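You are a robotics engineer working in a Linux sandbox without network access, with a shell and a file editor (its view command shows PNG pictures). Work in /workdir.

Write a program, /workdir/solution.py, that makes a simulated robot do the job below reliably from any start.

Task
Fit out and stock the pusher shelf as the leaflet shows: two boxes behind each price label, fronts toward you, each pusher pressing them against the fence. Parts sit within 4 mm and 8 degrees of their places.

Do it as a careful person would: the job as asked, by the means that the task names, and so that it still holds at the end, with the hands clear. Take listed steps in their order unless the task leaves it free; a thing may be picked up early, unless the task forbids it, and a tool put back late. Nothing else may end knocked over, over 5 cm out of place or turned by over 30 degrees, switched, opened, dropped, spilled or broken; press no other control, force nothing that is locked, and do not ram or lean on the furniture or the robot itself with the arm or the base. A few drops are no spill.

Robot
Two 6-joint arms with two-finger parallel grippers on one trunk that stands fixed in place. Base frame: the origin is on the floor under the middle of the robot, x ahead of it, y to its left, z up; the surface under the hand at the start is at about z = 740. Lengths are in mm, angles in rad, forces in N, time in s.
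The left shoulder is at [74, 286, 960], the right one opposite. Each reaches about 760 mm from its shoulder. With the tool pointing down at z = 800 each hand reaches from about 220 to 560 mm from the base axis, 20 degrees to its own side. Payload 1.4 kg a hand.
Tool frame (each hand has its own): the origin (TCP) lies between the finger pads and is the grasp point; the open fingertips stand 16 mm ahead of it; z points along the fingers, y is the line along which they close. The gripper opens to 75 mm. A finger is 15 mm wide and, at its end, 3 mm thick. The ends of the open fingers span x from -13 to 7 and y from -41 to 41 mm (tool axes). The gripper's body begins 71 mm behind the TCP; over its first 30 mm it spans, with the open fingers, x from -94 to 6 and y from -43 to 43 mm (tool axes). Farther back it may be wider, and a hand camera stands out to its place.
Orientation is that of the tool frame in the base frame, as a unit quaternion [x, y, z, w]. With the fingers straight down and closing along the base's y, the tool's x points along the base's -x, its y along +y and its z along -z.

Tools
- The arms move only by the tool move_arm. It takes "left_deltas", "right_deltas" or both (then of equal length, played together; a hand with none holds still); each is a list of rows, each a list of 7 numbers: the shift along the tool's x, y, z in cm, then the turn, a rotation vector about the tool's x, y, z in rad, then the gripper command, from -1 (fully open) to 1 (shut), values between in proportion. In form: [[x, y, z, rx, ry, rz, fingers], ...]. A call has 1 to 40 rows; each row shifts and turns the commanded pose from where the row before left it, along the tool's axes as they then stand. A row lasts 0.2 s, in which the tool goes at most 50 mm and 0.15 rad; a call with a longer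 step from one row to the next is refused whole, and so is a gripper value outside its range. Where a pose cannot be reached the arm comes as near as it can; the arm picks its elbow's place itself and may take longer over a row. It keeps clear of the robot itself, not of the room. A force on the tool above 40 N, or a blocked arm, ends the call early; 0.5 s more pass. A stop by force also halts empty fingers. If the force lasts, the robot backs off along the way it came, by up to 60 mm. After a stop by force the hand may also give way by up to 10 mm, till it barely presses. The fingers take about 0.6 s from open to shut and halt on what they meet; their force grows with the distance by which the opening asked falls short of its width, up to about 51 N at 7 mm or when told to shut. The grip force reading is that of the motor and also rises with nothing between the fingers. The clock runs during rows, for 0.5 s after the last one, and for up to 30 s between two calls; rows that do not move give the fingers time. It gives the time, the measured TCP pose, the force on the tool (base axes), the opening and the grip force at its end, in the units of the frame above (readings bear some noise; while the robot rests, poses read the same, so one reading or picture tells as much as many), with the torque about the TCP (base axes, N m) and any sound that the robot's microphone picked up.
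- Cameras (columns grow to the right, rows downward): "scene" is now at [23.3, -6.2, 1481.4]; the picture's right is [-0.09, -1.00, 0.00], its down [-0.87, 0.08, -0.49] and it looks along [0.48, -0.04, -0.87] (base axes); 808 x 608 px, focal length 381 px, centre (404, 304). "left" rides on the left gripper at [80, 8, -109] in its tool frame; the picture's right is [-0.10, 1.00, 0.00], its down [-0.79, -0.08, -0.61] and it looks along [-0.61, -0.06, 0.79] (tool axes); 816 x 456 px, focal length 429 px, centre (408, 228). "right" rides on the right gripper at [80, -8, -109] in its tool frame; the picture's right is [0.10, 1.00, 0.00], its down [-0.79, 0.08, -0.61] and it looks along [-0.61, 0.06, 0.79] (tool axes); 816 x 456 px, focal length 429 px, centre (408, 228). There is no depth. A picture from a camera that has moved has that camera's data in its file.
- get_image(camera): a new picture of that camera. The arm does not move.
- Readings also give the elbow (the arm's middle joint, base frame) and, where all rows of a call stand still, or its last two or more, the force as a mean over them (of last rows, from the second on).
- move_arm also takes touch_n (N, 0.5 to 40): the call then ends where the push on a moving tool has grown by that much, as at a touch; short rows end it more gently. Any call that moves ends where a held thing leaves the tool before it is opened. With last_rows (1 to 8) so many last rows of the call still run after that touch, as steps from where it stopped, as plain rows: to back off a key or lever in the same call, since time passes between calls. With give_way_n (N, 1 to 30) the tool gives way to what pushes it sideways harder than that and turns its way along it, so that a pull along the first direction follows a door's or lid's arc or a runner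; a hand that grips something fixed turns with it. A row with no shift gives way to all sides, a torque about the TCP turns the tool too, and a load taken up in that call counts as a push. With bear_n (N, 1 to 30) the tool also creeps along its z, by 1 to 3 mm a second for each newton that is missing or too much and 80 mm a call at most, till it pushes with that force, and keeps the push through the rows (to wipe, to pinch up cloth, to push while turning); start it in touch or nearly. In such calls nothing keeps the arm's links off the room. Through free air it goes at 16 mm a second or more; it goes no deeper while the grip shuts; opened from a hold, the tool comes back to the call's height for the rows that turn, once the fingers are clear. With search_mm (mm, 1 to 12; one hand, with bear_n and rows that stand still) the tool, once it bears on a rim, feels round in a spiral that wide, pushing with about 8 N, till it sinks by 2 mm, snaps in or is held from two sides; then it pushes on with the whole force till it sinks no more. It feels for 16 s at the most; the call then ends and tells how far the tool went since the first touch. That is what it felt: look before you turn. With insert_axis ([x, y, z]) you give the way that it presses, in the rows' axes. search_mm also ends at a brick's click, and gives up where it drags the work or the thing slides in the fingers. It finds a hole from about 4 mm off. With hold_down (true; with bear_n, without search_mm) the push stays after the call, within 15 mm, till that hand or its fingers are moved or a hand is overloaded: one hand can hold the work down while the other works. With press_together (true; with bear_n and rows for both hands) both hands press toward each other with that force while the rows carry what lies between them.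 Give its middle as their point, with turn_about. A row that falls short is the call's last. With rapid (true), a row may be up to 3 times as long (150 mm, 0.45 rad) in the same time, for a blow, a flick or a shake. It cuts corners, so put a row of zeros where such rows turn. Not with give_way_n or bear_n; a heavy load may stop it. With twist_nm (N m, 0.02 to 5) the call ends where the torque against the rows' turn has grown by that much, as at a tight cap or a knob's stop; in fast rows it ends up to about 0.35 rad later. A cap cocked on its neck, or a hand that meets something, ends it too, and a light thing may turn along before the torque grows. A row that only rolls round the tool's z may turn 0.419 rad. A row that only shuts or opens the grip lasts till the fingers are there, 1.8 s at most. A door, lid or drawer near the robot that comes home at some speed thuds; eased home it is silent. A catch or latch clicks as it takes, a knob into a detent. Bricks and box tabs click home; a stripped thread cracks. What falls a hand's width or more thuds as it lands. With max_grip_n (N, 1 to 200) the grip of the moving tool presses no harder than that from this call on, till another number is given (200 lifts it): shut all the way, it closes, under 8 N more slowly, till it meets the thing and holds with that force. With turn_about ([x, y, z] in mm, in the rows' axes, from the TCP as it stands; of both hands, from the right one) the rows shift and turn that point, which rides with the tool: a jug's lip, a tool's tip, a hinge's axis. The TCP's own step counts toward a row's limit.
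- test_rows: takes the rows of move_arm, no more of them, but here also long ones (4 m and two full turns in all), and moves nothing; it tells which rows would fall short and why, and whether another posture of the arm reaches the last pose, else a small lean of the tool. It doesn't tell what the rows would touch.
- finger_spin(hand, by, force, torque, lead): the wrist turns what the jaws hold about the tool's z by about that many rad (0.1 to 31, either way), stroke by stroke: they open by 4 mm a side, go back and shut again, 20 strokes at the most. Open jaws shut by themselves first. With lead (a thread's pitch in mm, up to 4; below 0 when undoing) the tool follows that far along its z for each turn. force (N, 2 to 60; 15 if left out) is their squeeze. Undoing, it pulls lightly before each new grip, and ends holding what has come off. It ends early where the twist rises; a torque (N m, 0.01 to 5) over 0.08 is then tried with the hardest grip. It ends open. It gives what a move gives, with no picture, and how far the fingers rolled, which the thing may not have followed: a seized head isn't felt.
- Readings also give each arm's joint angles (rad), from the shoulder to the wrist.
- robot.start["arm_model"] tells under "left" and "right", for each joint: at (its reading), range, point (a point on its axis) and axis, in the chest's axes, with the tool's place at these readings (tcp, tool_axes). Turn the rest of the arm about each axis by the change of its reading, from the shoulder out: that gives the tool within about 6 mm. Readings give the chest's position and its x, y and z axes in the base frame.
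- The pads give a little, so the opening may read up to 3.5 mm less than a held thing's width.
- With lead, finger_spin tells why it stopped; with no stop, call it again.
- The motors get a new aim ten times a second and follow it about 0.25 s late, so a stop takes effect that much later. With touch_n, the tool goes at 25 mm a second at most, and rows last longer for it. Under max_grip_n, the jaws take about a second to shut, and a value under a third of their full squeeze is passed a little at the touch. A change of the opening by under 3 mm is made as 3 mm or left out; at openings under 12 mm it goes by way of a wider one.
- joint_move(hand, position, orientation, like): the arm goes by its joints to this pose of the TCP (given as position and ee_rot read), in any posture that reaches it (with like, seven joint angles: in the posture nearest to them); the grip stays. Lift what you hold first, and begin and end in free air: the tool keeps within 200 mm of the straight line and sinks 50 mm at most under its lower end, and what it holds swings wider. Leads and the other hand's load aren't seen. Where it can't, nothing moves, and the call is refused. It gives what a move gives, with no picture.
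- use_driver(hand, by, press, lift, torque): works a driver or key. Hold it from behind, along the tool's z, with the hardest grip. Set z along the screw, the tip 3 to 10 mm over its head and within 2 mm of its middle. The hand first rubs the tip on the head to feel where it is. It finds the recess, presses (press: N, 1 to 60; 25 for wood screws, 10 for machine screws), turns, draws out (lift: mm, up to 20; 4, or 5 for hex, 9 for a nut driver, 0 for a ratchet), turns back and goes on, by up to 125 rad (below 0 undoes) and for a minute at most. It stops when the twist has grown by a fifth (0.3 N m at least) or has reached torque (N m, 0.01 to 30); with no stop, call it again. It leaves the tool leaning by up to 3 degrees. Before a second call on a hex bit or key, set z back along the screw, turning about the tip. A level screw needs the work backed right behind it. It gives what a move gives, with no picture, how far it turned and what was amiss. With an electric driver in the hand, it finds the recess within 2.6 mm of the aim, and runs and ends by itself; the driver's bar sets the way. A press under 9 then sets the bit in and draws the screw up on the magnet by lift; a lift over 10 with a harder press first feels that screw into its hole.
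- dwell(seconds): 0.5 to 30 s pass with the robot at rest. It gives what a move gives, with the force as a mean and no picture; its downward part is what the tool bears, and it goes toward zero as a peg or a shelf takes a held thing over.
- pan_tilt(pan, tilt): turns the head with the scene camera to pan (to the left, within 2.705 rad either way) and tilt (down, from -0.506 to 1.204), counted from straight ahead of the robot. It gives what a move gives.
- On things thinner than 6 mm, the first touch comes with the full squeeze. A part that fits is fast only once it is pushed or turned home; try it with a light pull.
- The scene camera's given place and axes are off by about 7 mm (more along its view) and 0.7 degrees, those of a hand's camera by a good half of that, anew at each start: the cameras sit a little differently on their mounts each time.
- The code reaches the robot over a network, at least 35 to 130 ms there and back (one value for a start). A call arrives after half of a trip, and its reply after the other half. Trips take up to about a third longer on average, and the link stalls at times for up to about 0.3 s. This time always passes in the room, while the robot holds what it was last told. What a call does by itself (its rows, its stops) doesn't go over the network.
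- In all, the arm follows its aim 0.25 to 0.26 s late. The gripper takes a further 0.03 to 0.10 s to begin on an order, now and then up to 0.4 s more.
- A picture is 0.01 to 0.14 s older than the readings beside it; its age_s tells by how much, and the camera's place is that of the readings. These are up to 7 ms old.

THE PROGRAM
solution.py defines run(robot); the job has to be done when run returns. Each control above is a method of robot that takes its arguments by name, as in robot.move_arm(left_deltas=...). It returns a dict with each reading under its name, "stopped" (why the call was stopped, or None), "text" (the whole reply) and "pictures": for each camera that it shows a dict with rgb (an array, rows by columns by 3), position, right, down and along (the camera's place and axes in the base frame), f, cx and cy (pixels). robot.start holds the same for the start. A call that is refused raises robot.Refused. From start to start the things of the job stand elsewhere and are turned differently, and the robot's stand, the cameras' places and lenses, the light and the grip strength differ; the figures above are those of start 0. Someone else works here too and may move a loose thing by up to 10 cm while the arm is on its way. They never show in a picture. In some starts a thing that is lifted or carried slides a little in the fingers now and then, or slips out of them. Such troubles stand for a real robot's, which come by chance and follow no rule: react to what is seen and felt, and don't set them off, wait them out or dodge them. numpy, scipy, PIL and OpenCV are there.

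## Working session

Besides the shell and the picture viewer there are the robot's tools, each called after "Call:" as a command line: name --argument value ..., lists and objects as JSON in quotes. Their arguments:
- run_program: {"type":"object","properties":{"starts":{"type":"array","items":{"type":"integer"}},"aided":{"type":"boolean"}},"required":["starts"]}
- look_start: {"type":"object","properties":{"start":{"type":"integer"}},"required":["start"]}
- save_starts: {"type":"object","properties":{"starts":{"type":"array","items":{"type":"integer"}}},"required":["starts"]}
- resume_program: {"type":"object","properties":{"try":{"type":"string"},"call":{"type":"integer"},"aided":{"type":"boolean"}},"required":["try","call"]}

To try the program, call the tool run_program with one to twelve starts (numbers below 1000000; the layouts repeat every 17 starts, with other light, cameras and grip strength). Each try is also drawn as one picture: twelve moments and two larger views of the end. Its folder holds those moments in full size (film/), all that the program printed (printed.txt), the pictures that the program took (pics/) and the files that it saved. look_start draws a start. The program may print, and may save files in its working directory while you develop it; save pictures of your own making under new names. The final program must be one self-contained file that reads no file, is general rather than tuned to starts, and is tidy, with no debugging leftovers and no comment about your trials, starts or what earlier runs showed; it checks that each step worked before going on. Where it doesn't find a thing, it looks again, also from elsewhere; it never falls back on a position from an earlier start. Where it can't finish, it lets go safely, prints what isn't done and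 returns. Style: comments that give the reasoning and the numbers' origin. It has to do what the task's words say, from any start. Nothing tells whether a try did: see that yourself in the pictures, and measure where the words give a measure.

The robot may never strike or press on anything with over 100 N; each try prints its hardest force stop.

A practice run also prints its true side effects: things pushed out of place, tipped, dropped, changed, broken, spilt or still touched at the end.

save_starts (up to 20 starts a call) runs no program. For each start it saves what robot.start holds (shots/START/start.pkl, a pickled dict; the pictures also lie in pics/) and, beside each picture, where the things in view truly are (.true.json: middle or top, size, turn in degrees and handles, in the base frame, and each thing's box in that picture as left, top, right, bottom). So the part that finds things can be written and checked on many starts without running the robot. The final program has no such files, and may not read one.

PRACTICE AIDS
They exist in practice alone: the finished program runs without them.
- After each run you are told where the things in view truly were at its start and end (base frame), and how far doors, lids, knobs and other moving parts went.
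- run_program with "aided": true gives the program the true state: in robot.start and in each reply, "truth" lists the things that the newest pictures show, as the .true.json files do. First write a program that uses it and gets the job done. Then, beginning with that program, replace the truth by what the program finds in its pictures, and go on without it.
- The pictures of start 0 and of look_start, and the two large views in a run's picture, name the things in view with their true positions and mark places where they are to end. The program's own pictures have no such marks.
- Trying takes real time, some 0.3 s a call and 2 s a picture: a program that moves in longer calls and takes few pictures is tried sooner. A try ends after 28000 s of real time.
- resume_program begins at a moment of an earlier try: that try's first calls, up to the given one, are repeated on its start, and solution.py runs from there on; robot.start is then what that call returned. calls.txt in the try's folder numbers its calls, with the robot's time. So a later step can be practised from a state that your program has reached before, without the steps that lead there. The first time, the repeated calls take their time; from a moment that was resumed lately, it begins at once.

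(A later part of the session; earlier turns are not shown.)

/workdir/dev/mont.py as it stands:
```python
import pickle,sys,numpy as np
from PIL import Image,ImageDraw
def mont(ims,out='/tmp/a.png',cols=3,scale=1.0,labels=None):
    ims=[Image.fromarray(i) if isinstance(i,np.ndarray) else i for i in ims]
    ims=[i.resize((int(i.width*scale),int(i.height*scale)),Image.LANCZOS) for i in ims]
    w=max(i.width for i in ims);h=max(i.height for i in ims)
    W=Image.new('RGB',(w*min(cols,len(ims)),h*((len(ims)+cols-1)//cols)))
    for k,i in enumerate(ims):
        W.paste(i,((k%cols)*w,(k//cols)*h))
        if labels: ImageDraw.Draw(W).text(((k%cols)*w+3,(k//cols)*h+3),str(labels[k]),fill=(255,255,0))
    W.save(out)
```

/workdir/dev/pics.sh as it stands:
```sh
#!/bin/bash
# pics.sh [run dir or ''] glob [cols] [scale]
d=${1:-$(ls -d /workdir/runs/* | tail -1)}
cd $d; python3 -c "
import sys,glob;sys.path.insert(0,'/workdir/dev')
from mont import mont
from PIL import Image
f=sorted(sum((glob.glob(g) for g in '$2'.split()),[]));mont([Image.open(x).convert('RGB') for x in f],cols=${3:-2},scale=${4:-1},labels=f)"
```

View /workdir/pics/a.png

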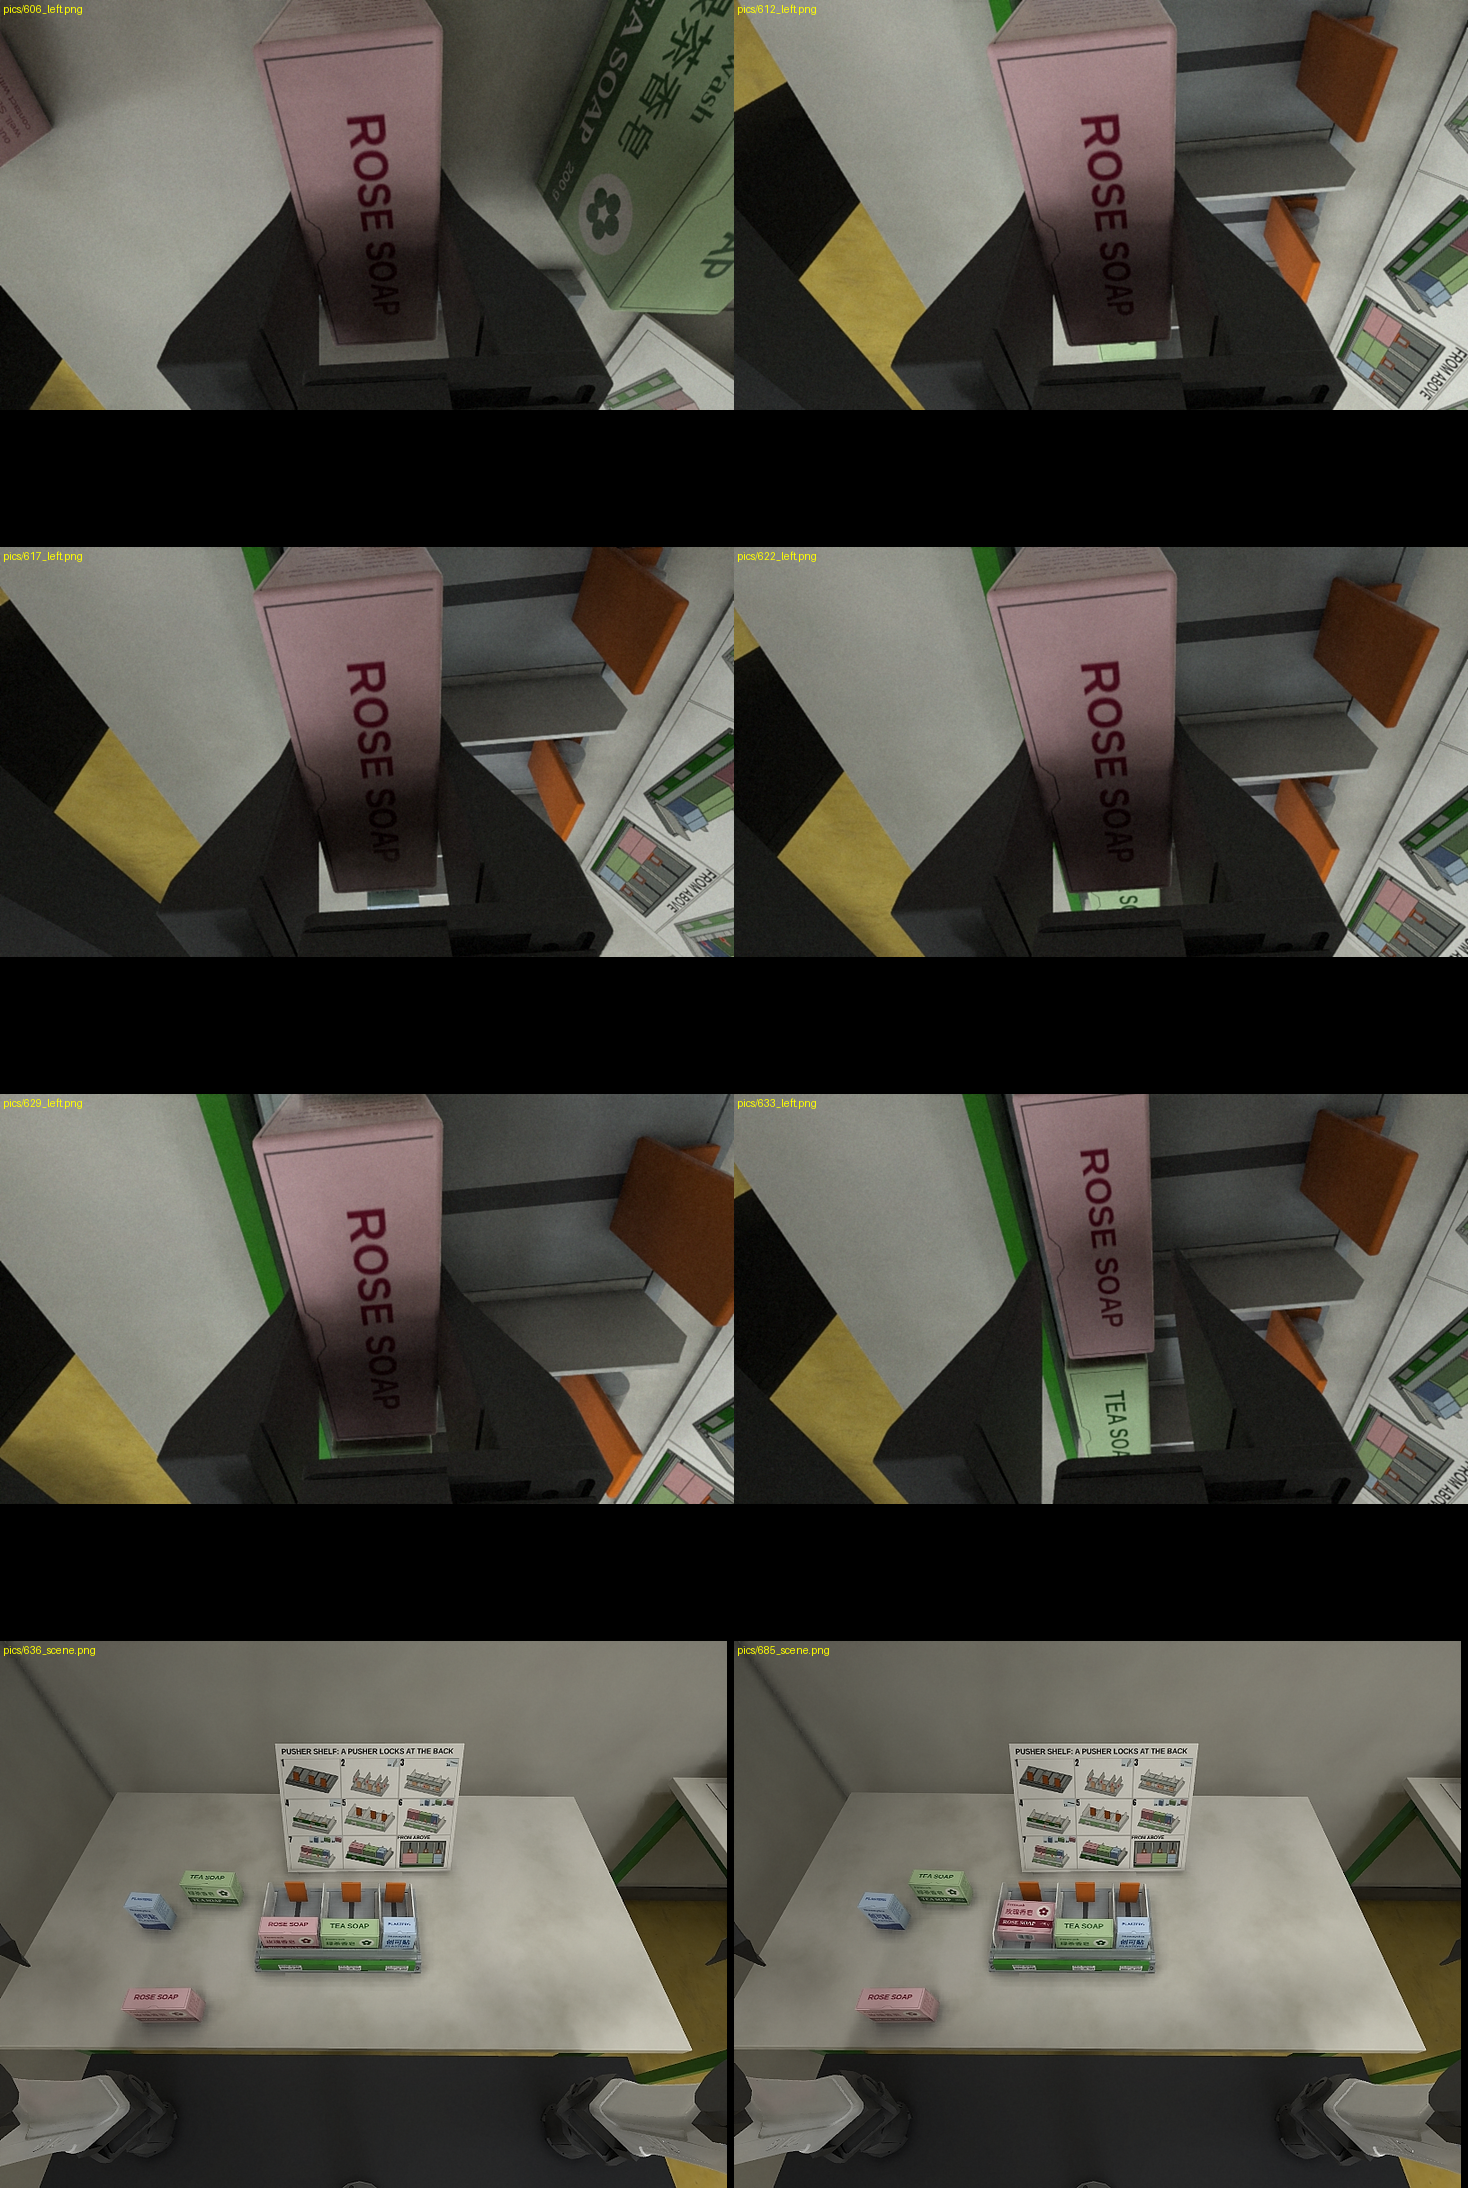

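```bash
cd /workdir && dev/pics.sh /workdir/runs/061_start223 'pics/641_left.png pics/644_left.png pics/652_left.png pics/658_left.png pics/662_left.png pics/672_left.png' 2 0.9; cp /tmp/a.png pics/a.png; grep -n get_image runs/061_start223/calls.txt | awk -F'[: ]' '$1>560 && $1<700' | tr '\n' ';'; ls runs/061_start223/film
```

```text
561:561 819.7 s get_image;567:567 828.7 s get_image;572:572 833.4 s get_image;577:577 838.2 s get_image;583:583 844.7 s get_image;587:587 849.4 s get_image;590:590 855.3 s get_image;595:595 864.8 s get_image;598:598 867.2 s get_image;606:606 875.3 s get_image;612:612 887.0 s get_image;616:616 891.7 s get_image;625:625 904.0 s get_image;638:638 922.4 s get_image;642:642 927.8 s get_image;647:647 935.0 s get_image;650:650 937.4 s get_image;660:660 946.7 s get_image;667:667 958.5 s get_image;672:672 963.1 s get_image;677:677 968.1 s get_image;684:684 975.2 s get_image;688:688 982.2 s get_image;692:692 988.8 s get_image;696:696 996.0 s get_image;699:699 998.3 s get_image;00_0s.png
01_108s.png
02_218s.png
03_458s.png
04_630s.png
05_842s.png
06_1034s.png
07_1346s.png
08_1466s.png
09_1645s.png
10_1817s.png
11_2171s.png
```

View /workdir/pics/a.png

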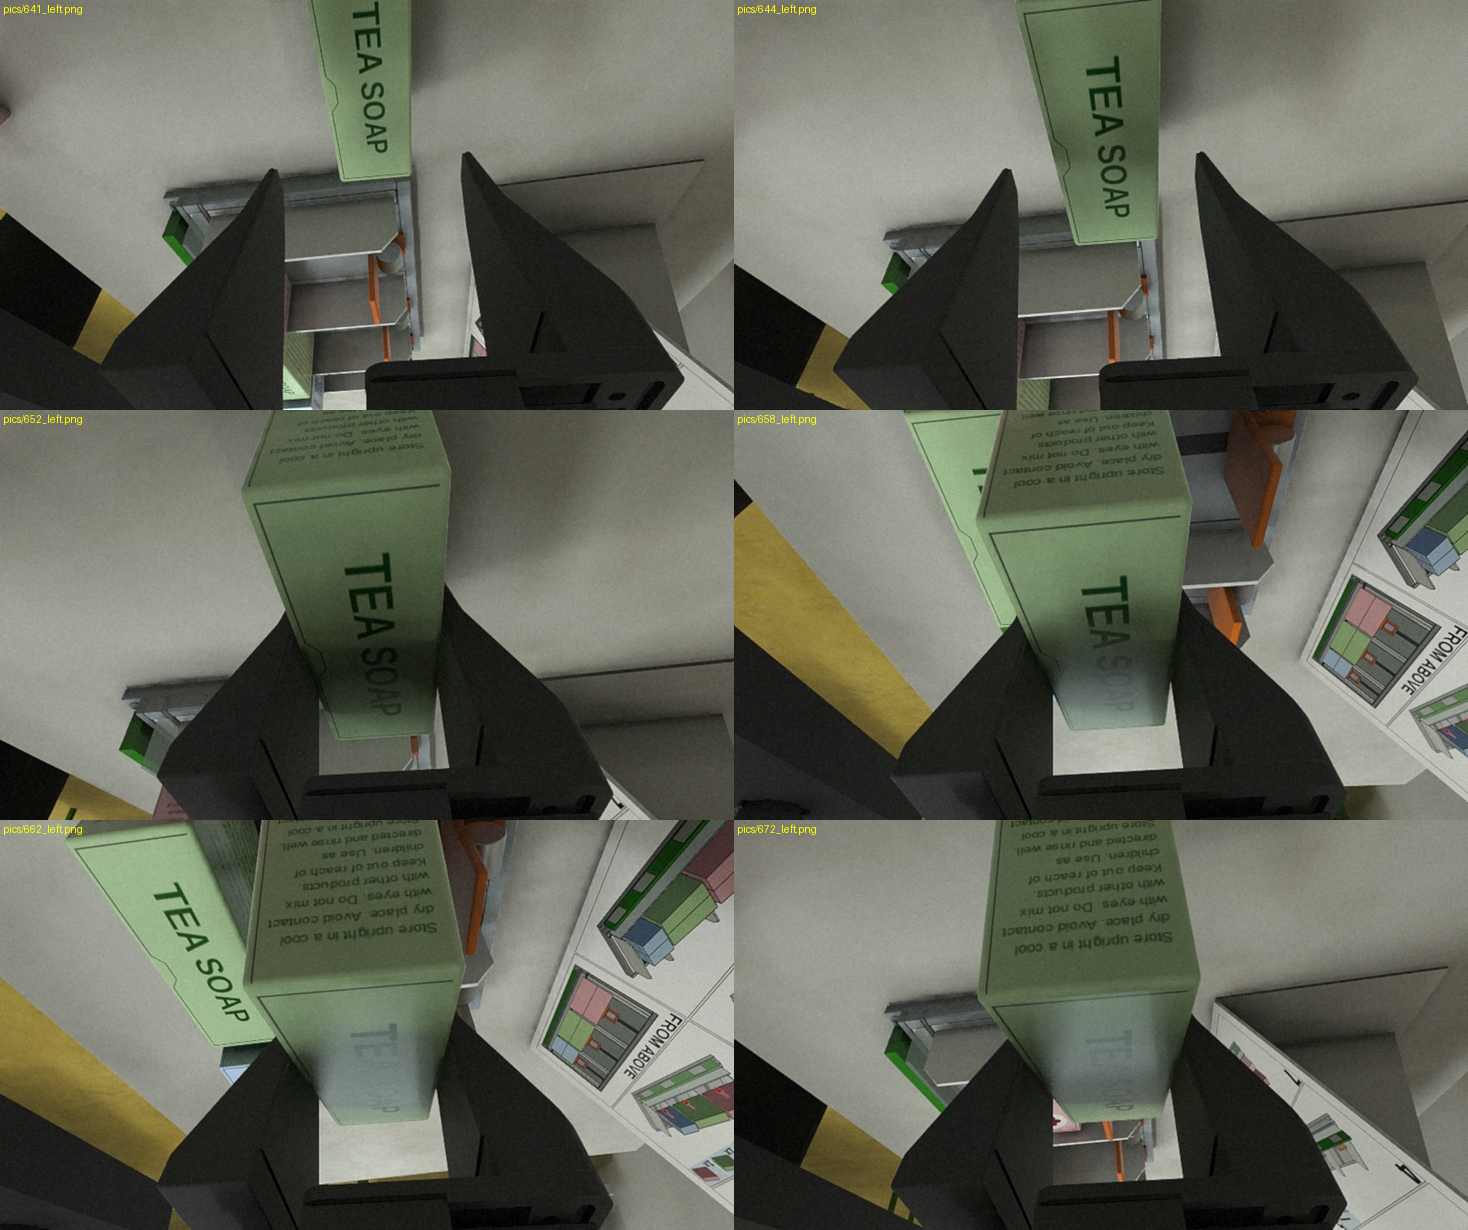

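```bash
cd /workdir && cat src/d_arm.py; cat dev/data.py | head -50
```

```text
# ------------------------------------------------------------------ the arms

class Trouble(Exception):
    """A step went wrong in a way that a fresh look and another try may mend."""


def check(condition, trouble):
    if not condition:
        raise Trouble(trouble)


class Arm:
    """One arm, steered by its true poses. Its errors are learnt with a Kalman filter: the seat of
    its base (6 numbers), joint offsets (6), sag per torque (6) and the camera's seat (6)."""

    SAG = np.array([0, 0.06, 0.12, 1.0, 1.0, 0]) * DEG          # usual values, per N m
    SCATTER = spread(0.5, 0.15)                                 # what the model leaves unexplained
    DRIFT = np.diag(np.r_[[0.4] * 3, np.zeros(6), [0.1 * DEG] * 3, np.zeros(12)] ** 2)   # with each swing

    def __init__(self, robot, name):
        self.robot, self.name, self.side = robot, name, SIDE[name]
        self.held, self.grip, self.likeness = None, None, None  # a thing, its pose in the tool, its looks
        self.gripped, self.release = 0.0, 0.0                   # the openings that hold it and let it go
        self.swung = False                                      # whether it hangs loosely in the fingers
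        self.load = 0.0                                         # kg
        self.mishaps = collections.Counter()                    # per grip, so that retries vary
        self.strain = np.zeros(6)                               # by how much moves have fallen short
        self.forget()
        self.take(robot.start)
        self.fingers = -1.0
        self.mount = inv(self.read) @ View(robot.start["pictures"][name]).given

    def forget(self):
        """Start from the errors that the robot's description leads one to expect."""
        self.calibrated = False
        self.x = np.r_[np.zeros(12), self.SAG, np.zeros(6)]
        self.P = np.diag(np.r_[[12] * 3, [0.7 * DEG] * 3, np.array([1, 1, 1, 3, 3, 3]) * DEG,
                               0.7 * self.SAG + 1e-5, 3, 3, 5, [0.3 * DEG] * 3] ** 2)

    def take(self, reply):
        """Note the readings. The joint angles tell the tool's turn more finely than ee_rot."""
        angles = np.delete(reply[self.name + "_joint angles"], 2)
        self.read = pose(reply[self.name + "_position"], links(self.side, angles)[3][:3, :3])
        self.q = solve_joints(self.side, self.read)
        self.opening = reply[self.name + "_gripper_width"]
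        self.stopped = reply["stopped"]

    def base(self, x):
        seat = shift(60, 300 * self.side, 900)
        return seat @ twist(x[:6]) @ inv(seat)

    def joint_errors(self, q, x):
        return x[6:12] + x[12:18] * gravity_torques(self.side, q, self.load)

    def true_links(self, q, x=None):
        x = self.x if x is None else x
        return [self.base(x) @ T for T in links(self.side, q + self.joint_errors(q, x))]

    @property
    def T(self):
        """The tool's true pose."""
        return self.true_links(self.q)[3]

    @property
    def camera_seat(self):
        return self.mount @ twist(self.x[18:])

    def joints_for(self, T):
        """The readings at which the tool is truly at T."""
        q = solve_joints(self.side, inv(self.base(self.x)) @ T)
        return q - self.joint_errors(q - self.x[6:12], self.x)

    def room(self, T):
        return joint_room(self.joints_for(T))

    def solids(self):
        """Rough hulls of the whole arm, for masking it in pictures."""
        *joints, tool = self.true_links(self.q)
        ball = block(*[(-48, 48)] * 3)
        balls = [put(T, ball) for T in joints + [tool @ shift(*-TCP)]]
        return ([np.vstack(balls[k:k + 2]) for k in range(3)]
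                + [put(tool, s) for s in hand_solids(self.opening)])

    # ---- learning

    def place(self, view, doubt=0):
        """Give a hand picture the pose and covariance that follow from what is known of the arm."""
        def camera(x):
            return self.true_links(q, x)[3] @ self.mount @ twist(x[18:])

        q = solve_joints(self.side, view.given @ inv(self.mount))
        view.T, view.P = camera(self.x), self.P + doubt * self.DRIFT
        view.slopes = np.array([untwist(inv(view.T) @ camera(self.x + d)) for d in 1e-5 * np.eye(24)]).T * 1e5
        view.C = view.slopes @ view.P @ view.slopes.T + self.SCATTER
        view.expected = view.T, view.C

    def look(self):
        view = View(self.robot.get_image(camera=self.name)["pictures"][self.name])
        self.place(view)
        tool = view.T @ inv(self.camera_seat)
        view.hidden = view.cover([put(tool, s) for s in hand_solids(self.opening)[:8]], 4)
        return view

    def learn(self, view):
        """Take over what a fit against the shelf has told about the camera's pose."""
        T0, C0 = view.expected
        gain = view.P @ view.slopes.T @ np.linalg.inv(C0)
        self.x = self.x + gain @ untwist(inv(T0) @ view.T)
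        self.P = view.P - gain @ (C0 - view.C) @ gain.T

    def find_fingers(self):
        """Learn the camera's seat from the fingers' outline."""
        view = self.look()
        view.hidden[:] = False
        view.hidden[335:] = True                # below this row the slides join the outline
        # The fingers are the darkest thing in sight; clipping the rest removes its edges.
        view.T = self.camera_seat
        inside = view.cover(finger_solids(self.opening)) & ~view.hidden
        view.image = np.minimum(view.image, 1.7 * np.percentile(view.image[inside], 60))
        fingers = Thing("fingers", pose(), shape=Shape(finger_solids(self.opening)))
        T0, view.C = view.T, self.P[18:, 18:].copy()
        C0 = view.C
        for widths in ((20, 14, 10, 7, 5, 3), (2, 1.2, 0.7)):
            # Wide rounds only bring the outline near; the covariance must not hold them back.
            view.C = C0 * (25 if widths[0] > 2 else 1)
            match = fit(view, [fingers], [fingers], widths, outline_only=True)[0][0]
        if match > 0.45:
            C = view.C + spread(0.2, 0.05)
            gain = self.P[:, 18:] @ np.linalg.inv(C0)
            self.x = self.x + gain @ untwist(inv(T0) @ view.T)
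            self.P = self.P - gain @ (C0 - C) @ gain.T
        note("   fingers", match)

    def hold(self, thing, grip, release):
        """Note that the fingers hold a thing at this pose in the tool, and how it looks there."""
        self.held, self.grip, self.release, self.gripped, self.swung = thing, grip, release, self.opening, False
        self.likeness = Likeness(self.look(), self.camera_seat, thing.shape, grip, self.opening)
        note("   bias", "opening", self.opening)

    def check_grip(self, view):
        """Follow a slide of the held thing, if it is larger than the scatter of what is seen."""
        likeness, seen = self.likeness.follow(view)
        corners = self.held.shape.corners
        moved = np.linalg.norm(put(seen, corners) - put(self.grip, corners), axis=1).max()
        note("   slide", tw(seen @ inv(self.likeness.grip))[[0, 2, 4]], moved, likeness)
        if likeness > 0.3 and moved > (1.5 if self.held.kind in LANES else 0.035 * corners.max()):
            self.grip = seen
        self.swung |= likeness < 0.3 or abs(self.turned()) > 12 * DEG
        self.held.T = self.T @ self.grip

    def turned(self):
        """The angle by which the held thing has turned between the pads."""
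        return untwist(self.grip @ inv(self.likeness.grip))[4]

    def tool_for(self, T):
        """The tool's pose that leaves the held thing at T. One that hangs loosely turns back by
        itself as it is set down."""
        return T @ inv(turn(1, -self.turned() * self.swung) @ self.grip)

    # ---- moving

    def rows_through(self, readings, step):
        """Rows that lead from the first reading through the others, at most `step` mm each."""
        rows, (at, *readings) = [], readings
        for T in readings:
            v = untwist(inv(at) @ T)
            n = int(max(np.linalg.norm(v[:3]) / step, np.linalg.norm(v[3:]) / 0.14)) + 1
            for k in range(n):
                along = twist(v * k / n)[:3, :3].T @ v[:3]
                rows.append([*(along / n / 10), *(v[3:] / n), self.fingers])
            at = T
        return rows

    def play(self, rows, **options):
        rows = [[float(number) for number in row] for row in rows]
        for k in range(0, len(rows), 40):
            self.take(self.robot.move_arm(**{self.name + "_deltas": rows[k:k + 40]}, **options))
            if thing := self.held:
                thing.T = self.T @ self.grip
                if self.opening < 0.5 * self.gripped:
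                    self.held, self.load = None, 0.0
                    thing.T = standing(*thing.T[:2, 3], yaw_of(thing.T))
                    thing.home, thing.inspected = None, False
                    raise Trouble(f"the {thing.kind} has slipped out of the fingers")
            if self.stopped:
                break
        return self.stopped

    def still(self, count=1):
        return [[0, 0, 0, 0, 0, 0, self.fingers]] * count

    def move(self, *poses, step=30, **options):
        """Straight moves through true poses. Returns why it stopped early, or None."""
        q = self.joints_for(np.array(poses))
        check(joint_room(q).min() > -0.02, "the way leads out of reach")
        readings = [self.read, *links(self.side, q)[3]]
        stopped = self.play(self.rows_through(readings, step), **options)
        self.strain = np.zeros(6) if stopped else self.strain + untwist(inv(self.read) @ readings[-1])
        return stopped

    def relax(self):
        """Take back what the moves since the last `settle` have fallen short by, so that the tool
        no longer presses on what stopped it."""
        self.play(self.rows_through([self.read, self.read @ twist(-self.strain)], 10))
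        self.strain = np.zeros(6)

    def swing(self, *courses):
        """Move through series of postures; with a load more slowly. The arm trails its aim by a
        quarter of a second, so it waits two rows at each corner lest it cut it."""
        readings, most = [self.read], np.array([42, 0.125]) * (0.6 if self.held else 1)     # mm and rad a row
        self.P = self.P + self.DRIFT
        for postures in courses:
            T = links(self.side, postures)[3]
            steps = np.linalg.norm(np.reshape([untwist(d) for d in inv(T[:-1]) @ T[1:]], (-1, 2, 3)), axis=2)
            rows = np.r_[0, (steps / most).max(1).cumsum()]
            marks = np.r_[np.linspace(0, rows[-1], int(rows[-1]) + 2)[1:], rows[-1], rows[-1]]
            readings += list(links(self.side, np.transpose([np.interp(marks, rows, q) for q in postures.T]))[3])
        return self.play(self.rows_through(readings[:-2], 49)) or self.rest()

    def rest(self):
        """Wait until the tool stands still: after a swing the joints may still be catching up."""
        for _ in range(6):
            before = self.read
            if self.play(self.still()) or np.abs(self.read - before).max() < 0.5:
                break
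            note("   RESTING", np.abs(self.read - before).max())
        return self.stopped

    def miss(self, T):
        """How far the tool is from T: mm and degrees."""
        v = untwist(inv(self.T) @ T)
        return np.linalg.norm(v[:3]), np.linalg.norm(v[3:]) / DEG

    def settle(self, T, mm=0.7, degrees=0.3, tries=4):
        """Friction leaves the tool short of its command; add the rest until it is there."""
        for _ in range(tries):
            if np.all(np.less(self.miss(T), (mm, degrees))) or self.move(T):
                break
        self.strain = np.zeros(6)

    def open_to(self, width, **options):
        self.fingers = float(np.clip(1 - width / 37.5, -1, 1))
        return self.play(self.still(2), **options)
import sys,pickle,glob,json,re
sys.path.insert(0,'/workdir/dev')
exec(open('/workdir/dev/lib.py').read()+open('/workdir/dev/dbg.py').read())
from layouts import *
from mont import mont
SH={0:(456,-50),1:(506,100),2:(406,50),3:(456,-50),4:(456,0),5:(506,50),6:(456,-100),7:(506,0),8:(406,-50),9:(406,0),10:(506,-100),11:(506,50),12:(406,0),13:(356,-50),14:(456,100),15:(406,50),16:(506,0)}
def note(*a): pass
def picture(path):
    d=json.load(open(path[:-4]+'.json')); d['rgb']=np.array(Image.open(path).convert('RGB')); return d
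def sets():
    for d in sorted(glob.glob('/workdir/runs/*')):
        if int(d.split('/')[-1][:3])<12: continue
        f=sorted(glob.glob(d+'/pics/*_scene.png'),key=lambda p:int(p.split('/')[-1].split('_')[0]))
        if len(f)>1:
            s=int(d.split('start')[1]); yield s,d,picture(f[1])
def truth_world(s):
    tr=layout(s%17); shelf=Thing('shelf',standing(*SH[s%17],0))
    return shelf,[Thing('pusher',shelf.T@shift(PUSHER_X,y)) for y in LANES.values()],true_things(tr)
def load_world(path):
    d=pickle.load(open(path,'rb')); w=World.__new__(World)
    w.shelf,w.leaflet,w.ground=Thing('shelf',d['shelf']),Thing('leaflet',d['leaflet']),d['ground']
    w.pushers={k:Thing('pusher',T) for k,T in d['pushers'].items()}; w.parts=[]
    for kind,T,home,fk in d['parts']:
        t=Thing(kind,T); t.home,t.inspected=home,fk; w.parts.append(t)
    return w,d
def surveys(run):
    """(call, state file, picture file) of each survey of a run"""
    return [(int(s[-8:-4]),s,p) for s,p in zip(sorted(glob.glob(run+'/s[0-9]*.pkl')),sorted(glob.glob(run+'/pics/*_scene.png'),key=lambda p:int(p.split('/')[-1].split('_')[0]))[1:])]

class Replay:
    def __init__(s,n): s.start=FakeRobot(n).start; s.pic=None
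    def get_image(s,camera): return {'pictures':{camera:s.pic}}
def load_arms(d,n):
    r=Replay(n%17); arms=[Arm(r,k) for k in SIDE]
    for a,st in zip(arms,d['arms']): a.__dict__.update({k:v for k,v in st.items() if k!='mishaps'})
    return r,arms
```

```bash
cd /workdir && cat src/e_planning.py
```

```text
# ------------------------------------------------------------------ room to move

TIGHT, ROOMY, WIDE = 1, 6, 14                   # clearances: the least, the wanted, and in travel


def skin(solids, gap=7):
    """Points along the edges of eight-cornered solids, and more thinly over their faces."""
    points = []
    for corners in solids:
        cube = corners.reshape(2, 2, 2, 3)
        counts = [int(np.linalg.norm(np.diff(cube, axis=k), axis=-1).max() / gap) + 1 for k in range(3)]
        index = np.indices(np.add(counts, 1)).reshape(3, -1).T
        outer = ((index == 0) | (index == counts)).sum(1)
        share = (index / counts)[(outer > 1) | ((outer == 1) & ((index % 3 == 0).sum(1) > 1))]
        weights = np.stack([1 - share, share], -1)
        points.append(np.einsum("ni,nj,nk,ijkc->nc", *weights.swapaxes(0, 1), cube))
    return np.vstack(points)


@functools.cache
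def hand_points(opening):
    return skin(hand_solids(opening))


@functools.cache
def own_points(kind):
    return skin([block(*zip(s.min(0), s.max(0))) for s in SHAPES[kind].solids])


def solids_of(things):
    return [put(t.T, s) for t in things for s in t.shape.solids]


class Relief:
    """Heights of solids that stand on the table, grown by a clearance. What is clear of them
    can also rise straight up."""

    CORNER, CELLS = np.array([-100, -850]), np.array([1100, 1700])      # a cell is 1 mm wide

    def __init__(self, solids):
        height = np.full(self.CELLS, TABLE, np.float32)
        for corners in solids:
            cells = self.cells(corners)
            low, high = cells.min(0), cells.max(0) + 1
            inside = cv2.fillConvexPoly(np.zeros(high - low, np.uint8),
                                        cv2.convexHull((cells - low)[:, ::-1].astype(np.int32)), 1) > 0
            faces = ConvexHull(corners).equations
            faces = faces[faces[:, 2] > 0.3]
            xy = self.CORNER + low + np.argwhere(inside)
            top = (-(xy @ faces[:, :2].T + faces[:, 3]) / faces[:, 2]).min(1)
            patch = height[low[0]:high[0], low[1]:high[1]]
            patch[inside] = np.maximum(patch[inside], top)
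        self.heights = {c: cv2.dilate(height, np.ones((2 * c + 1,) * 2)) for c in (TIGHT, ROOMY, WIDE)}

    def cells(self, points):
        return (points[..., :2] - self.CORNER + 0.5).astype(int).clip(0, self.CELLS - 1)

    def gap(self, T, points, clearance=TIGHT):
        """For each pose, how high the lowest of its points stays above the relief."""
        P = put_all(T, points)
        at = self.cells(P)
        return (P[..., 2] - self.heights[clearance][at[..., 0], at[..., 1]]).min(-1)


# The robot's own stand: its plate, the post of the head and the feet of the arms.
STAND = [block((-80, 160), (-425, 425), (TABLE, 895)), block((-80, 0), (-45, 45), (TABLE, 1500))]
STAND += [block((0, 125), (300 * s - 60, 300 * s + 60), (TABLE, 1000)) for s in (-1, 1)]


def detours(arm, q):
    """Postures above q by which a move can leave it or come to it."""
    T = links(arm.side, q)[3]
    out = T[:3, 3] * [1, 1, 0] - [60, 300 * arm.side, 0]
    out /= np.linalg.norm(out)
    found = [q]
    for up in (40, 90, 160):
        for back in (0, 15, 35, 60, 100, -40):
            raised = solve_joints(arm.side, pose(np.array([0, 0, up]) - back * out) @ T)
            if joint_room(raised) > 0.03:
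                found.append(raised)
                break
    return found + [q - [0, angle, 0, 0, 0, 0] for angle in (0.2, 0.45)]


def outside(ground, points):
    """How far points lie outside the part of the table that is known to be there."""
    rim = ConvexHull(ground).equations
    return (points[..., :2] @ rim[:, :2].T + rim[:, 2]).max(-1)


def course(arm, a, b):
    """Closely spaced postures from a to b. Going evenly in the joints stays within their ranges,
    but takes a held thing round in a bow and tilts it, so that goes straight where it can."""
    shares = np.linspace(0, 1, int(np.abs(b - a).sum() / 0.03) + 2)
    even = a + (b - a) * shares[:, None]
    if not arm.held:
        return even
    T = links(arm.side, even)[3] @ arm.grip
    ends, yaws = T[[0, -1]], np.unwrap(yaw_of(T))[[0, -1]]
    leans = turn(2, -yaws) @ pose(R=ends[:, :3, :3])
    line = np.c_[1 - shares, shares] @ np.c_[ends[:, :3, 3], yaws]
    T = pose(line[:, :3]) @ turn(2, line[:, 3]) @ np.array([blend(*leans, share) for share in shares])
    straight = solve_joints(arm.side, T @ inv(arm.grip))
    possible = joint_room(straight).min() > min(joint_room(even).min() - 0.01, 0.03)
    return straight if possible and np.abs(np.diff(straight, axis=0)).max() < 0.1 else even


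def route(arm, goal, points, relief, ground):
    """Courses that take the points of hand and load to the goal posture, or None. Only near its
    two ends may the way come closer to things than the wide clearance. If it can be done, a held
    thing stays upright and above the table: should it slip out, it then lands there on its foot."""
    ends = np.array([arm.true_links(q)[3] for q in (arm.q, goal)])
    # Where the hand now is, it may well seem to touch what it has just left; it must not get deeper.
    least = min(relief.gap(ends[0], points) - 1, 0)

    def clear(a, b):
        T = arm.true_links(course(arm, a, b))[3]
        far = np.minimum(*(np.abs((T - end)[:, :2]).dot([150, 150, 150, 1]).max(1) for end in ends)) > 25
        return ((relief.gap(T, points) > (least if a is arm.q else 0)).all()
                and (relief.gap(T[far], points, WIDE) > (30 if arm.held else WIDE)).all())

    def cost(way):
        length = np.linalg.norm(np.diff(way, axis=0), axis=1).sum()
        if not arm.held:
            return length
        T = arm.true_links(np.vstack([course(arm, a, b) for a, b in zip(way, way[1:])]))[3] @ arm.grip
        return length + max(outside(ground, T[:, :3, 3]).max(), 0) / 10 + 30 * (1 - T[:, 2, 2].min())

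    starts = [q for q in detours(arm, arm.q) if clear(arm.q, q)]
    goals = [q for q in detours(arm, goal) if clear(q, goal)]
    ways = []
    for a, b in itertools.product(starts, goals):
        # Half way it may pass higher, or farther from the stand, where a long thing has room to turn.
        half = (a + b) / 2
        outward = solve_joints(arm.side, shift(x=100) @ links(arm.side, half)[3])
        ways += [[a, *middle, b] for middle in ([], [half - [0, 0.3, 0, 0, 0, 0]], [outward])]
    for way in sorted(ways, key=lambda way: cost([arm.q, *way, goal])):
        if joint_room(np.array(way)).min() > -0.02 and all(map(clear, way, way[1:])):
            return [course(arm, a, b) for a, b in zip([arm.q] + way, way + [goal]) if a is not b]
    return None


def looks_at(arm, target, distances):
    """Reachable tool poses whose camera has the target in the part of its picture that the
    fingers leave free."""
    ray = arm.mount[:3, :3] @ [0, -0.27, 0.96]
    T = np.array([pose(target) @ turn(2, yaw * DEG) @ turn(1, -tilt * DEG) @ turn(0, roll * DEG) @ DOWN
                  @ pose(-arm.mount[:3, 3] - distance * ray)
                  for yaw in range(-180, 180, 20) for tilt in (-20, 0, 15, 30)
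                  for roll in (-30, -15, 0, 15, 30) for distance in distances])
    return T[arm.room(T) > 0.1]


# ------------------------------------------------------------------ choosing grips

# Ways to pinch: quarter turns from closing across the thickness, the width between the pads,
# offsets along the thing, and the height of the TCP. Fence and strip are taken high, so that the
# fingertips stay above the shelf's walls and the fingers' thick part above the dividers.
# A soap box swings in the fingers unless it is held over its middle. A fallen fence is taken by its
# foot, which stands 4 mm proud of its plate.
PINCHES = {
    "divider": [(0, 2.9, (0, 25, 50), 49)],
    "fence": [(0, 3.6, range(0, 100, 10), 44)],
    "strip": [(0, 10.8, range(0, 100, 15), 30)],
    "fallen strip": [(0, 30, (30, 45, 60), 18.5)],
    "fallen fence": [(0, 12, (15, 30, 45, 60), 25.5)],
    "rose": [(0, 42, (0,), 66)],
    "tea": [(0, 42, (0,), 66)],
    "plaster": [(0, 40, (0, 12), 74), (1, 66, (0,), 76)],
}
PICK_PLAY = (26, 14, 5)                         # by how much the fingers open beyond the width
RISE = 45                                       # lifts the fingertips clear of any of these things
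RELAY_COST = 6                                  # of setting a thing down on the way, as against awkward grips
CROSSING_COST = 4.5                             # of reaching over the middle lane, whose boxes hide the shelf
TIP = 15                                        # from the TCP to the fingertips

# A fallen box is too wide for the fingers, but a fingertip that presses on the edge above its foot
# and draws outward levers it up. Pressed more than 9 mm from the edge, it slides instead. The way of
# the tip, inward and up from that edge: above, 12 N deep for the soft arm, outward, and away.
TIPPING = [(7, 8), (7, -28), (-35, -30), (-60, -20)]


class Grip:
    """The tool's pose in a thing's axes as it takes hold (`take`) and once the thing lies flat
    between the pads (`T`). The two differ for a slanted pinch, which lengthens the reach: it has
    one pad over a top edge and the other fingertip against a face."""

    def __init__(self, kind, quarters, width, offset, height, tilt, slant=0):
        top = SHAPES[kind].high[2]
        self.width, self.tilt, self.slant, self.depth = width, tilt, slant, top - height + TIP - 0.55 * abs(slant)
        self.edge = turn(2, quarters * np.pi / 2) @ shift(offset, np.sign(slant) * width / 2, top)
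        self.take, self.T, self.span = self.pose_at(slant), self.pose_at(0), self.span_at(slant)
        self.release = max(width + (8 if width > 20 else 4), 13)     # the gripper skips narrower ones
        self.cost = (offset / (12 if kind in LANES else 45)) ** 2 + (tilt / 30) ** 2 + abs(slant) / 4 + quarters % 2

    def span_at(self, slant):
        return (self.width + self.depth * np.sin(np.abs(slant) * DEG)) / np.cos(slant * DEG)

    def pose_at(self, slant):
        between = shift(0, -np.sign(self.slant) * self.span_at(slant) / 2, TIP - self.depth)
        return self.edge @ turn(0, slant * DEG) @ between @ turn(1, -self.tilt * DEG) @ DOWN

    def fits(self, opening):
        """Whether the shut fingers have got the thing. The pads give by up to 3.5 mm."""
        return max(self.width - 3.5, 1) < opening < self.span + 2.5

    def held_at(self, opening):
        """The tool's pose on the thing; the opening tells how much of a slant is left."""
        slants = np.linspace(0, self.slant, 36)
        return self.pose_at(slants[np.abs(self.span_at(slants) - opening).argmin()])


@functools.cache
def grips_for(kind, awkward=False):
    """Awkward grips, slanted or off the middle, only serve to bring a box to a better place."""
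    slants, shares = ((0, 10, 15, 20, 25, 30, 35, 40), (0.35, 0.7)) if awkward else ((0,), ())

    def both_ways(values):
        return sorted({s * v for v in values for s in (-1, 1)})

    return [Grip(kind, quarters + half, width, offset, height, tilt, slant)
            for quarters, width, offsets, height in PINCHES[kind] for half in (0, 2)
            for offset in both_ways([*offsets, *np.multiply(shares, SHAPES[kind].high[quarters])])
            for tilt in (-30, -25, -20, -10, 0, 10, 20, 30, 40, 50) for slant in both_ways(slants)]


def hover(arm, T, rise, astride=False):
    """Tool poses above T, and the lean (degrees) that they need to stay in reach, or inf.
    Fingers that are astride a thing have to come and go in the plane of their pads."""
    leans = np.array([0, 6, 12, 18])
    T = T[..., None, :, :]
    up = [0, 0, 1] - astride * T[..., :3, 1] * T[..., 2:3, 1]
    up *= rise / np.linalg.norm(up, axis=-1, keepdims=True)
    above = pose(T[..., :3, 3] + up, (turn(1, -leans * DEG) @ T)[..., :3, :3])
    reached = arm.room(above) > 0.05
    first = reached.argmax(-1)
    return (np.take_along_axis(above, first[..., None, None, None], -3)[..., 0, :, :],
            np.where(reached.any(-1), leans[first], np.inf))


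class Stop:
    """A pose T at which a thing is left; the hand comes to it from `rise` above and `beyond`
    farther from the robot. A box is slid on from there to the first of the `ends` that the hand
    can get to. `side` tells which arm should serve it."""

    def __init__(self, T, rise=RISE, beyond=0, cost=0.0, exact=False, ends=None, side=0, crossing=CROSSING_COST):
        self.T, self.rise, self.beyond, self.exact, self.ends = T, rise, beyond, exact, ends
        self.costs = {name: cost + (crossing if side == -SIDE[name] else 0) for name in SIDE}


def reach_costs(arm, poses, holds, rise, exact=False, astride=False):
    """Cost of each tool pose on a thing (columns) at each pose of it (rows); inf where out of reach."""
    T = poses[:, None] @ np.array(holds)
    room = arm.room(T)
    cost = np.full(room.shape, np.inf)
    ok = room > 0.06
    cost[ok] = 0.15 / room[ok] + hover(arm, T[ok], rise, astride)[1] * (1000 if exact else 0.15)
    return np.where(cost < 100, cost, np.inf)


class Planner:
    """Finds how to bring one thing to a goal among the others, by way of the table if it has to
    change hands or be turned further than a wrist can."""

    def __init__(self, arms, thing, others, ground):
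        self.arms, self.thing, self.ground = arms, thing, ground
        self.others, self.itself = Relief(others), Relief(solids_of([thing]))

    def access(self, arm, T, rise, opening, astride=False):
        """Cost of the closeness to other things on the way down to T; inf if the hand touches."""
        above = hover(arm, T, rise, astride)[0]
        way, points = np.array([blend(T, above, k) for k in (0, 0.3, 0.6, 1)]), hand_points(round(opening))
        if self.others.gap(way, points).min() < 2:
            return np.inf
        return 2 * (self.others.gap(way, points, ROOMY).min() < 10)

    def opening(self, arm, grip):
        """The widest opening with which the hand gets astride the thing and nothing else, and its cost."""
        T = self.thing.T @ grip.take
        for k, play in enumerate(PICK_PLAY):
            opening = min(grip.span + play, 75)
            # The widest is worth having only if it leaves a few mm to other things too.
            shutting = [hand_points(round(width)) for width in np.arange(grip.span + 3, opening + 9 * (k == 0), 5)]
            if self.itself.gap(T, hand_points(round(opening))) > 2 and all(self.others.gap(T, p) > 0 for p in shutting):
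                cost = self.access(arm, T, RISE, opening, True) + k ** 4
                if cost < np.inf:
                    return opening, cost
        return 0, np.inf

    def leaving(self, arm, grip, stop):
        """Cost of letting go at a stop."""
        if self.itself.gap(self.thing.T @ grip.T, hand_points(60)) < 2:
            return np.inf
        return self.access(arm, stop.T @ grip.T, stop.rise, grip.release)

    def ways(self, grips, stops=None):
        """The cheapest (cost, arm, grip, stop) to let go at one of the stops; without stops, to
        take the thing where it is."""
        found, holds = [], [g.T if stops else g.take for g in grips]
        places = stops or [Stop(self.thing.T)]
        for arm in self.arms:
            costs = np.vstack([reach_costs(arm, s.T[None], holds, s.rise, s.exact, not stops) + s.costs[arm.name]
                               for s in places])
            costs += [g.cost + arm.mishaps[g] for g in grips]
            done = set()
            for k in np.argsort(costs, None)[:np.isfinite(costs).sum()]:
                stop, grip = places[k // len(grips)], grips[k % len(grips)]
                if grip not in done and len(done) < 200:
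                    extra = self.leaving(arm, grip, stop) if stops else self.opening(arm, grip)[1]
                    if extra < np.inf:
                        found.append((costs.flat[k] + extra, arm, grip, stop))
                        done.add(grip)
        return sorted(found, key=lambda way: way[0])

    def spots(self):
        """Free poses on the part of the table that is known to be there."""
        low, high = self.ground.min(0), self.ground.max(0)
        T = standing(*np.mgrid[low[0]:high[0]:22, low[1]:high[1]:40, 0:2 * np.pi:np.pi / 8].reshape(3, -1))
        shape = self.thing.shape
        foot = block(*zip(shape.low[:2], shape.high[:2]), [0])
        T = T[outside(self.ground, put_all(T, foot)).max(1) < 0]
        base = skin([block(*zip(shape.low[:2] - 8, shape.high[:2] + 8), (0, 1))])
        return T[in_parts(lambda part: self.others.gap(part, base, ROOMY), T) > -1]

    def resting_place(self, arm, hold, wish):
        """A stop on the table near the wished pose for the thing as it is held, or None."""
        spots = np.vstack([wish[None], self.spots()])
        costs = reach_costs(arm, spots, [hold], RISE)[:, 0] + np.abs(spots - wish)[:, :2].dot([1, 1, 0, 0.02]).sum(1)
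        for k in np.argsort(costs)[:min(np.isfinite(costs).sum(), 500)]:
            if self.access(arm, spots[k] @ hold, RISE, arm.release) < np.inf:
                return Stop(spots[k])
        return None

    def first_leg(self, goals, limit):
        """The cost of getting to one of the goals, and the hand, grip and stop of the first carry
        toward it, or None. No way by the table is sought that would cost more than the limit."""
        grips = grips_for(self.thing.kind)
        takes, gives = self.ways(grips), self.ways(grips, goals)
        if not takes and self.thing.kind in LANES:
            takes = self.ways(grips_for(self.thing.kind, awkward=True))
        direct = [(a[0] + b[0], *b[1:]) for a in takes for b in gives if a[1:3] == b[1:3]]
        best = min(direct, key=lambda way: way[0], default=None)
        limit = min(limit, best[0]) if best else limit
        if takes and gives and limit > takes[0][0] + gives[0][0] + RELAY_COST:
            return self.relay(takes, gives, limit) or best
        return best

    def relay(self, takes, gives, limit):
        """The cost, hand and grip among `takes`, and the spot on the table, that best lead on to `gives`."""
        spots = self.spots()
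        legs = [np.hstack([reach_costs(way[1], spots, [way[2].T], RISE) + way[0] for way in ways[:60]])
                for ways in (takes, gives)]
        # Clearance is dear to work out, so it is added only for the pair that looks best so far.
        checked = [np.zeros(leg.shape, bool) for leg in legs]
        for _ in range(1500):
            total = legs[0].min(1) + legs[1].min(1) + RELAY_COST
            if not len(total) or total.min() >= limit:
                break
            at = total.argmin()
            pair = [leg[at].argmin() for leg in legs]
            if all(c[at, k] for c, k in zip(checked, pair)):
                return total[at], *takes[pair[0]][1:3], Stop(spots[at])
            for leg, c, k, ways in zip(legs, checked, pair, (takes, gives)):
                if not c[at, k]:
                    _, arm, grip, _ = ways[k]
                    leg[at, k] += self.access(arm, spots[at] @ grip.T, RISE, min(grip.width + PICK_PLAY[0], 75))
                    c[at, k] = True
        return None

    def shove(self, distance, overrun, fixed, depth):
        """The hand and the two tool poses between which its shut fingers move a pusher by this
        distance along its track, or None. The fingertips reach `depth` down its plate. The soft arm
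        has to be sent beyond the mark, and springs on by up to `overrun` when the pusher gives.
        `fixed` is the relief without the boxes that go along with the pusher."""
        lean, aside, roll = np.mgrid[0:51:7, -60:61:15, -105:106:35].reshape(3, -1) * DEG
        tip = self.thing.T @ shift(z=self.thing.shape.high[2] - depth)
        T = tip @ turn(1, -lean) @ turn(0, aside) @ turn(2, roll) @ DOWN @ shift(z=-TIP)
        points, backs, sign = hand_points(0), np.arange(6, 44, 2), np.sign(distance)
        clear = np.array([self.itself.gap(shift(-sign * b) @ T, points, ROOMY) > 0 for b in backs])
        free = clear & [self.others.gap(shift(-sign * b) @ T, points) > 1 for b in backs]
        back = backs[free.argmax(0)]
        starts = shift(-sign * back) @ T
        ends = shift(distance + sign * (ROOMY - backs[clear.argmax(0)])) @ T
        # The farther back the tips have to stay, the more of a ramp the finger is to the plate's edge.
        costs = np.where(free.any(0), back / 4 + 2 * (lean ** 2 + aside ** 2), np.inf)
        found = []
        for arm in self.arms:
            reach = costs + np.maximum(*(reach_costs(arm, poses, [pose()], 35)[:, 0]
                                         for poses in (starts, shift(overrun) @ ends)))
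            for k in np.argsort(reach)[:min(np.isfinite(reach).sum(), 150)]:
                way = np.array([blend(starts[k], ends[k], share) for share in np.linspace(0, 1, 12)])
                if self.others.gap(way, points, ROOMY).min() > 4:
                    found.append((reach[k], arm, starts[k], ends[k]))
                    break
                if fixed.gap(way, points).min() > 1:
                    touching = (self.others.gap(way, points) < 1).sum()
                    found.append((reach[k] + 5 + touching, arm, starts[k], ends[k]))
        return min(found, key=lambda way: way[0])[1:] if found else None

    def stroke(self, T, path, yaws):
        """The hand, and its poses in the axes of a fallen thing at T, that take the tip of the shut
        fingers along a path, or None. They turn their thin side toward the yaw, and lean that way."""
        angles = itertools.product(yaws, range(0, 41, 10), range(-45, 46, 15), (0, 180))
        yaw, lean, aside, roll = np.transpose(list(angles)) * DEG
        hands = turn(2, yaw) @ turn(0, lean) @ turn(1, aside) @ turn(2, roll) @ DOWN @ shift(z=-TIP)
        ways = pose(path) @ hands[:, None]
        costs = np.array([reach_costs(arm, (T @ ways).reshape(-1, 4, 4), [pose()], RISE).reshape(len(ways), -1).max(1)
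                          for arm in self.arms]) + ((lean / DEG - 25) / 15) ** 2 + (aside / DEG / 30) ** 2
        for k in np.argsort(costs, None)[:np.isfinite(costs).sum()]:
            if self.others.gap(T @ ways[k % len(ways)], hand_points(0), ROOMY).min() > 2:
                return self.arms[k // len(ways)], ways[k % len(ways)]
        return None

    def tipping(self, T):
        """The stroke that tips a box, which lies at T, back on its foot, or None."""
        shape = self.thing.shape
        upright = T @ shift(y=shape.low[1]) @ turn(0, np.pi / 2) @ shift(y=shape.high[1] + 5)
        if self.others.gap(upright, own_points(self.thing.kind)) < 0:
            return None
        return self.stroke(T, [(0, shape.low[1] + inward, shape.high[2] + up) for inward, up in TIPPING], [0])

    def dragging(self):
        """The stroke that drags a fallen thing by its middle to the nearest place where there is
        room to stand it up, or None. A fingertip holds better on it than it does on the table."""
        thing, top = self.thing, self.thing.shape.high[2]
        points = own_points(thing.kind)
        core = points - 4 * np.sign(points) * [1, 1, 0]         # it may be touching something
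        for distance, angle in itertools.product(range(40, 260, 25), np.arange(16) * np.pi / 8):
            along = np.array([np.cos(angle), np.sin(angle), 0])
            path = np.linspace(0, distance, 10)[:, None] * along
            T, ends = thing.T @ pose(path), thing.T @ pose([path[-1], path[-1] - 25 * along])    # it may lag
            if (outside(self.ground, T[-1, :3, 3]) < 0 and self.others.gap(T, core).min() > -1
                    and self.others.gap(ends, points, WIDE).min() > -1
                    and (thing.item not in LANES or all(map(self.tipping, ends)))
                    and (found := self.stroke(thing.T, path[::3] + [0, 0, top], (0, 90, 180, 270)))):
                # The soft arm presses with about 6 N when sent 16 mm too deep, and then trails by as much.
                arm, way = found
                return arm, pose([[0, 0, 8], [0, 0, -16], 16 * along - [0, 0, 16]]) @ way[[0, 0, -1]]
        return None


def meetings():
    """Where a hand may hold a fallen part out to the other: above the pushers, midway between the
    arms, and with its top edge raised half way toward the other hand. Both can reach all of these."""
    return [Stop(standing(340, 0, (90 + side * yaw) * DEG, 890) @ turn(0, np.pi / 4), 0, side=side, crossing=np.inf)
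            for side in SIDE.values() for yaw in (30, 60, 90, 120)]


def seat_goals(shelf, kind, y=0):
    """Where a part sits in the shelf. Dividers and the fence fit either way round. Each is brought
    down on the side of its seat that is away from the pushers, which stand only 3 mm from the fence."""
    x, yaws, beyond = {"divider": (POCKET_X, (0, 180), 8), "fence": (FENCE_X, (-90, 90), -14),
                       "strip": (RIB_X, (-90,), -5)}[kind]
    return [Stop(shelf.T @ standing(x, y, yaw * DEG, FLOOR), 30, beyond, exact=True) for yaw in yaws]


def lane_goals(shelf, kind, boxes):
    """Where a box may be lowered into its lane, behind the fence or the boxes that are there. At the
    end of the arm's reach it leans toward the robot, far less than the 24 degrees at which it would
    tip. It then ends farther back, in the way of the next box or of the finger that frees the pusher."""
    half, height = SHAPES[kind].high[1:]
    # The fingers pass above the fence, but need 14 mm between two boxes.
    front, barrier, slack = FENCE_FACE + 3, FLOOR + SHAPES["fence"].high[2] - DECK, 5
    for box in boxes:
        front, barrier, slack = put(inv(shelf.T) @ box.T, box.shape.corners)[:, 0].max() + 14, height, 10
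    backs, leans = np.transpose(sorted((gap + barrier * np.sin(lean * DEG), lean)
                                       for lean in (0, 4, 8, 12, 15) for gap in (0, 4, 9, 13, 17)))
    T = shelf.T @ shift(front + backs, LANES[kind], DECK) @ turn(1, -leans * DEG) @ standing(half, 0, -np.pi / 2, 0)
    costs, side = (backs / slack) ** 2 + leans / 6, {"rose": 1, "tea": 0, "plaster": -1}[kind]
    return [Stop(T[k], 64, 0, costs[k], True, T[:k + 1], side) for k in range(len(T))]
```

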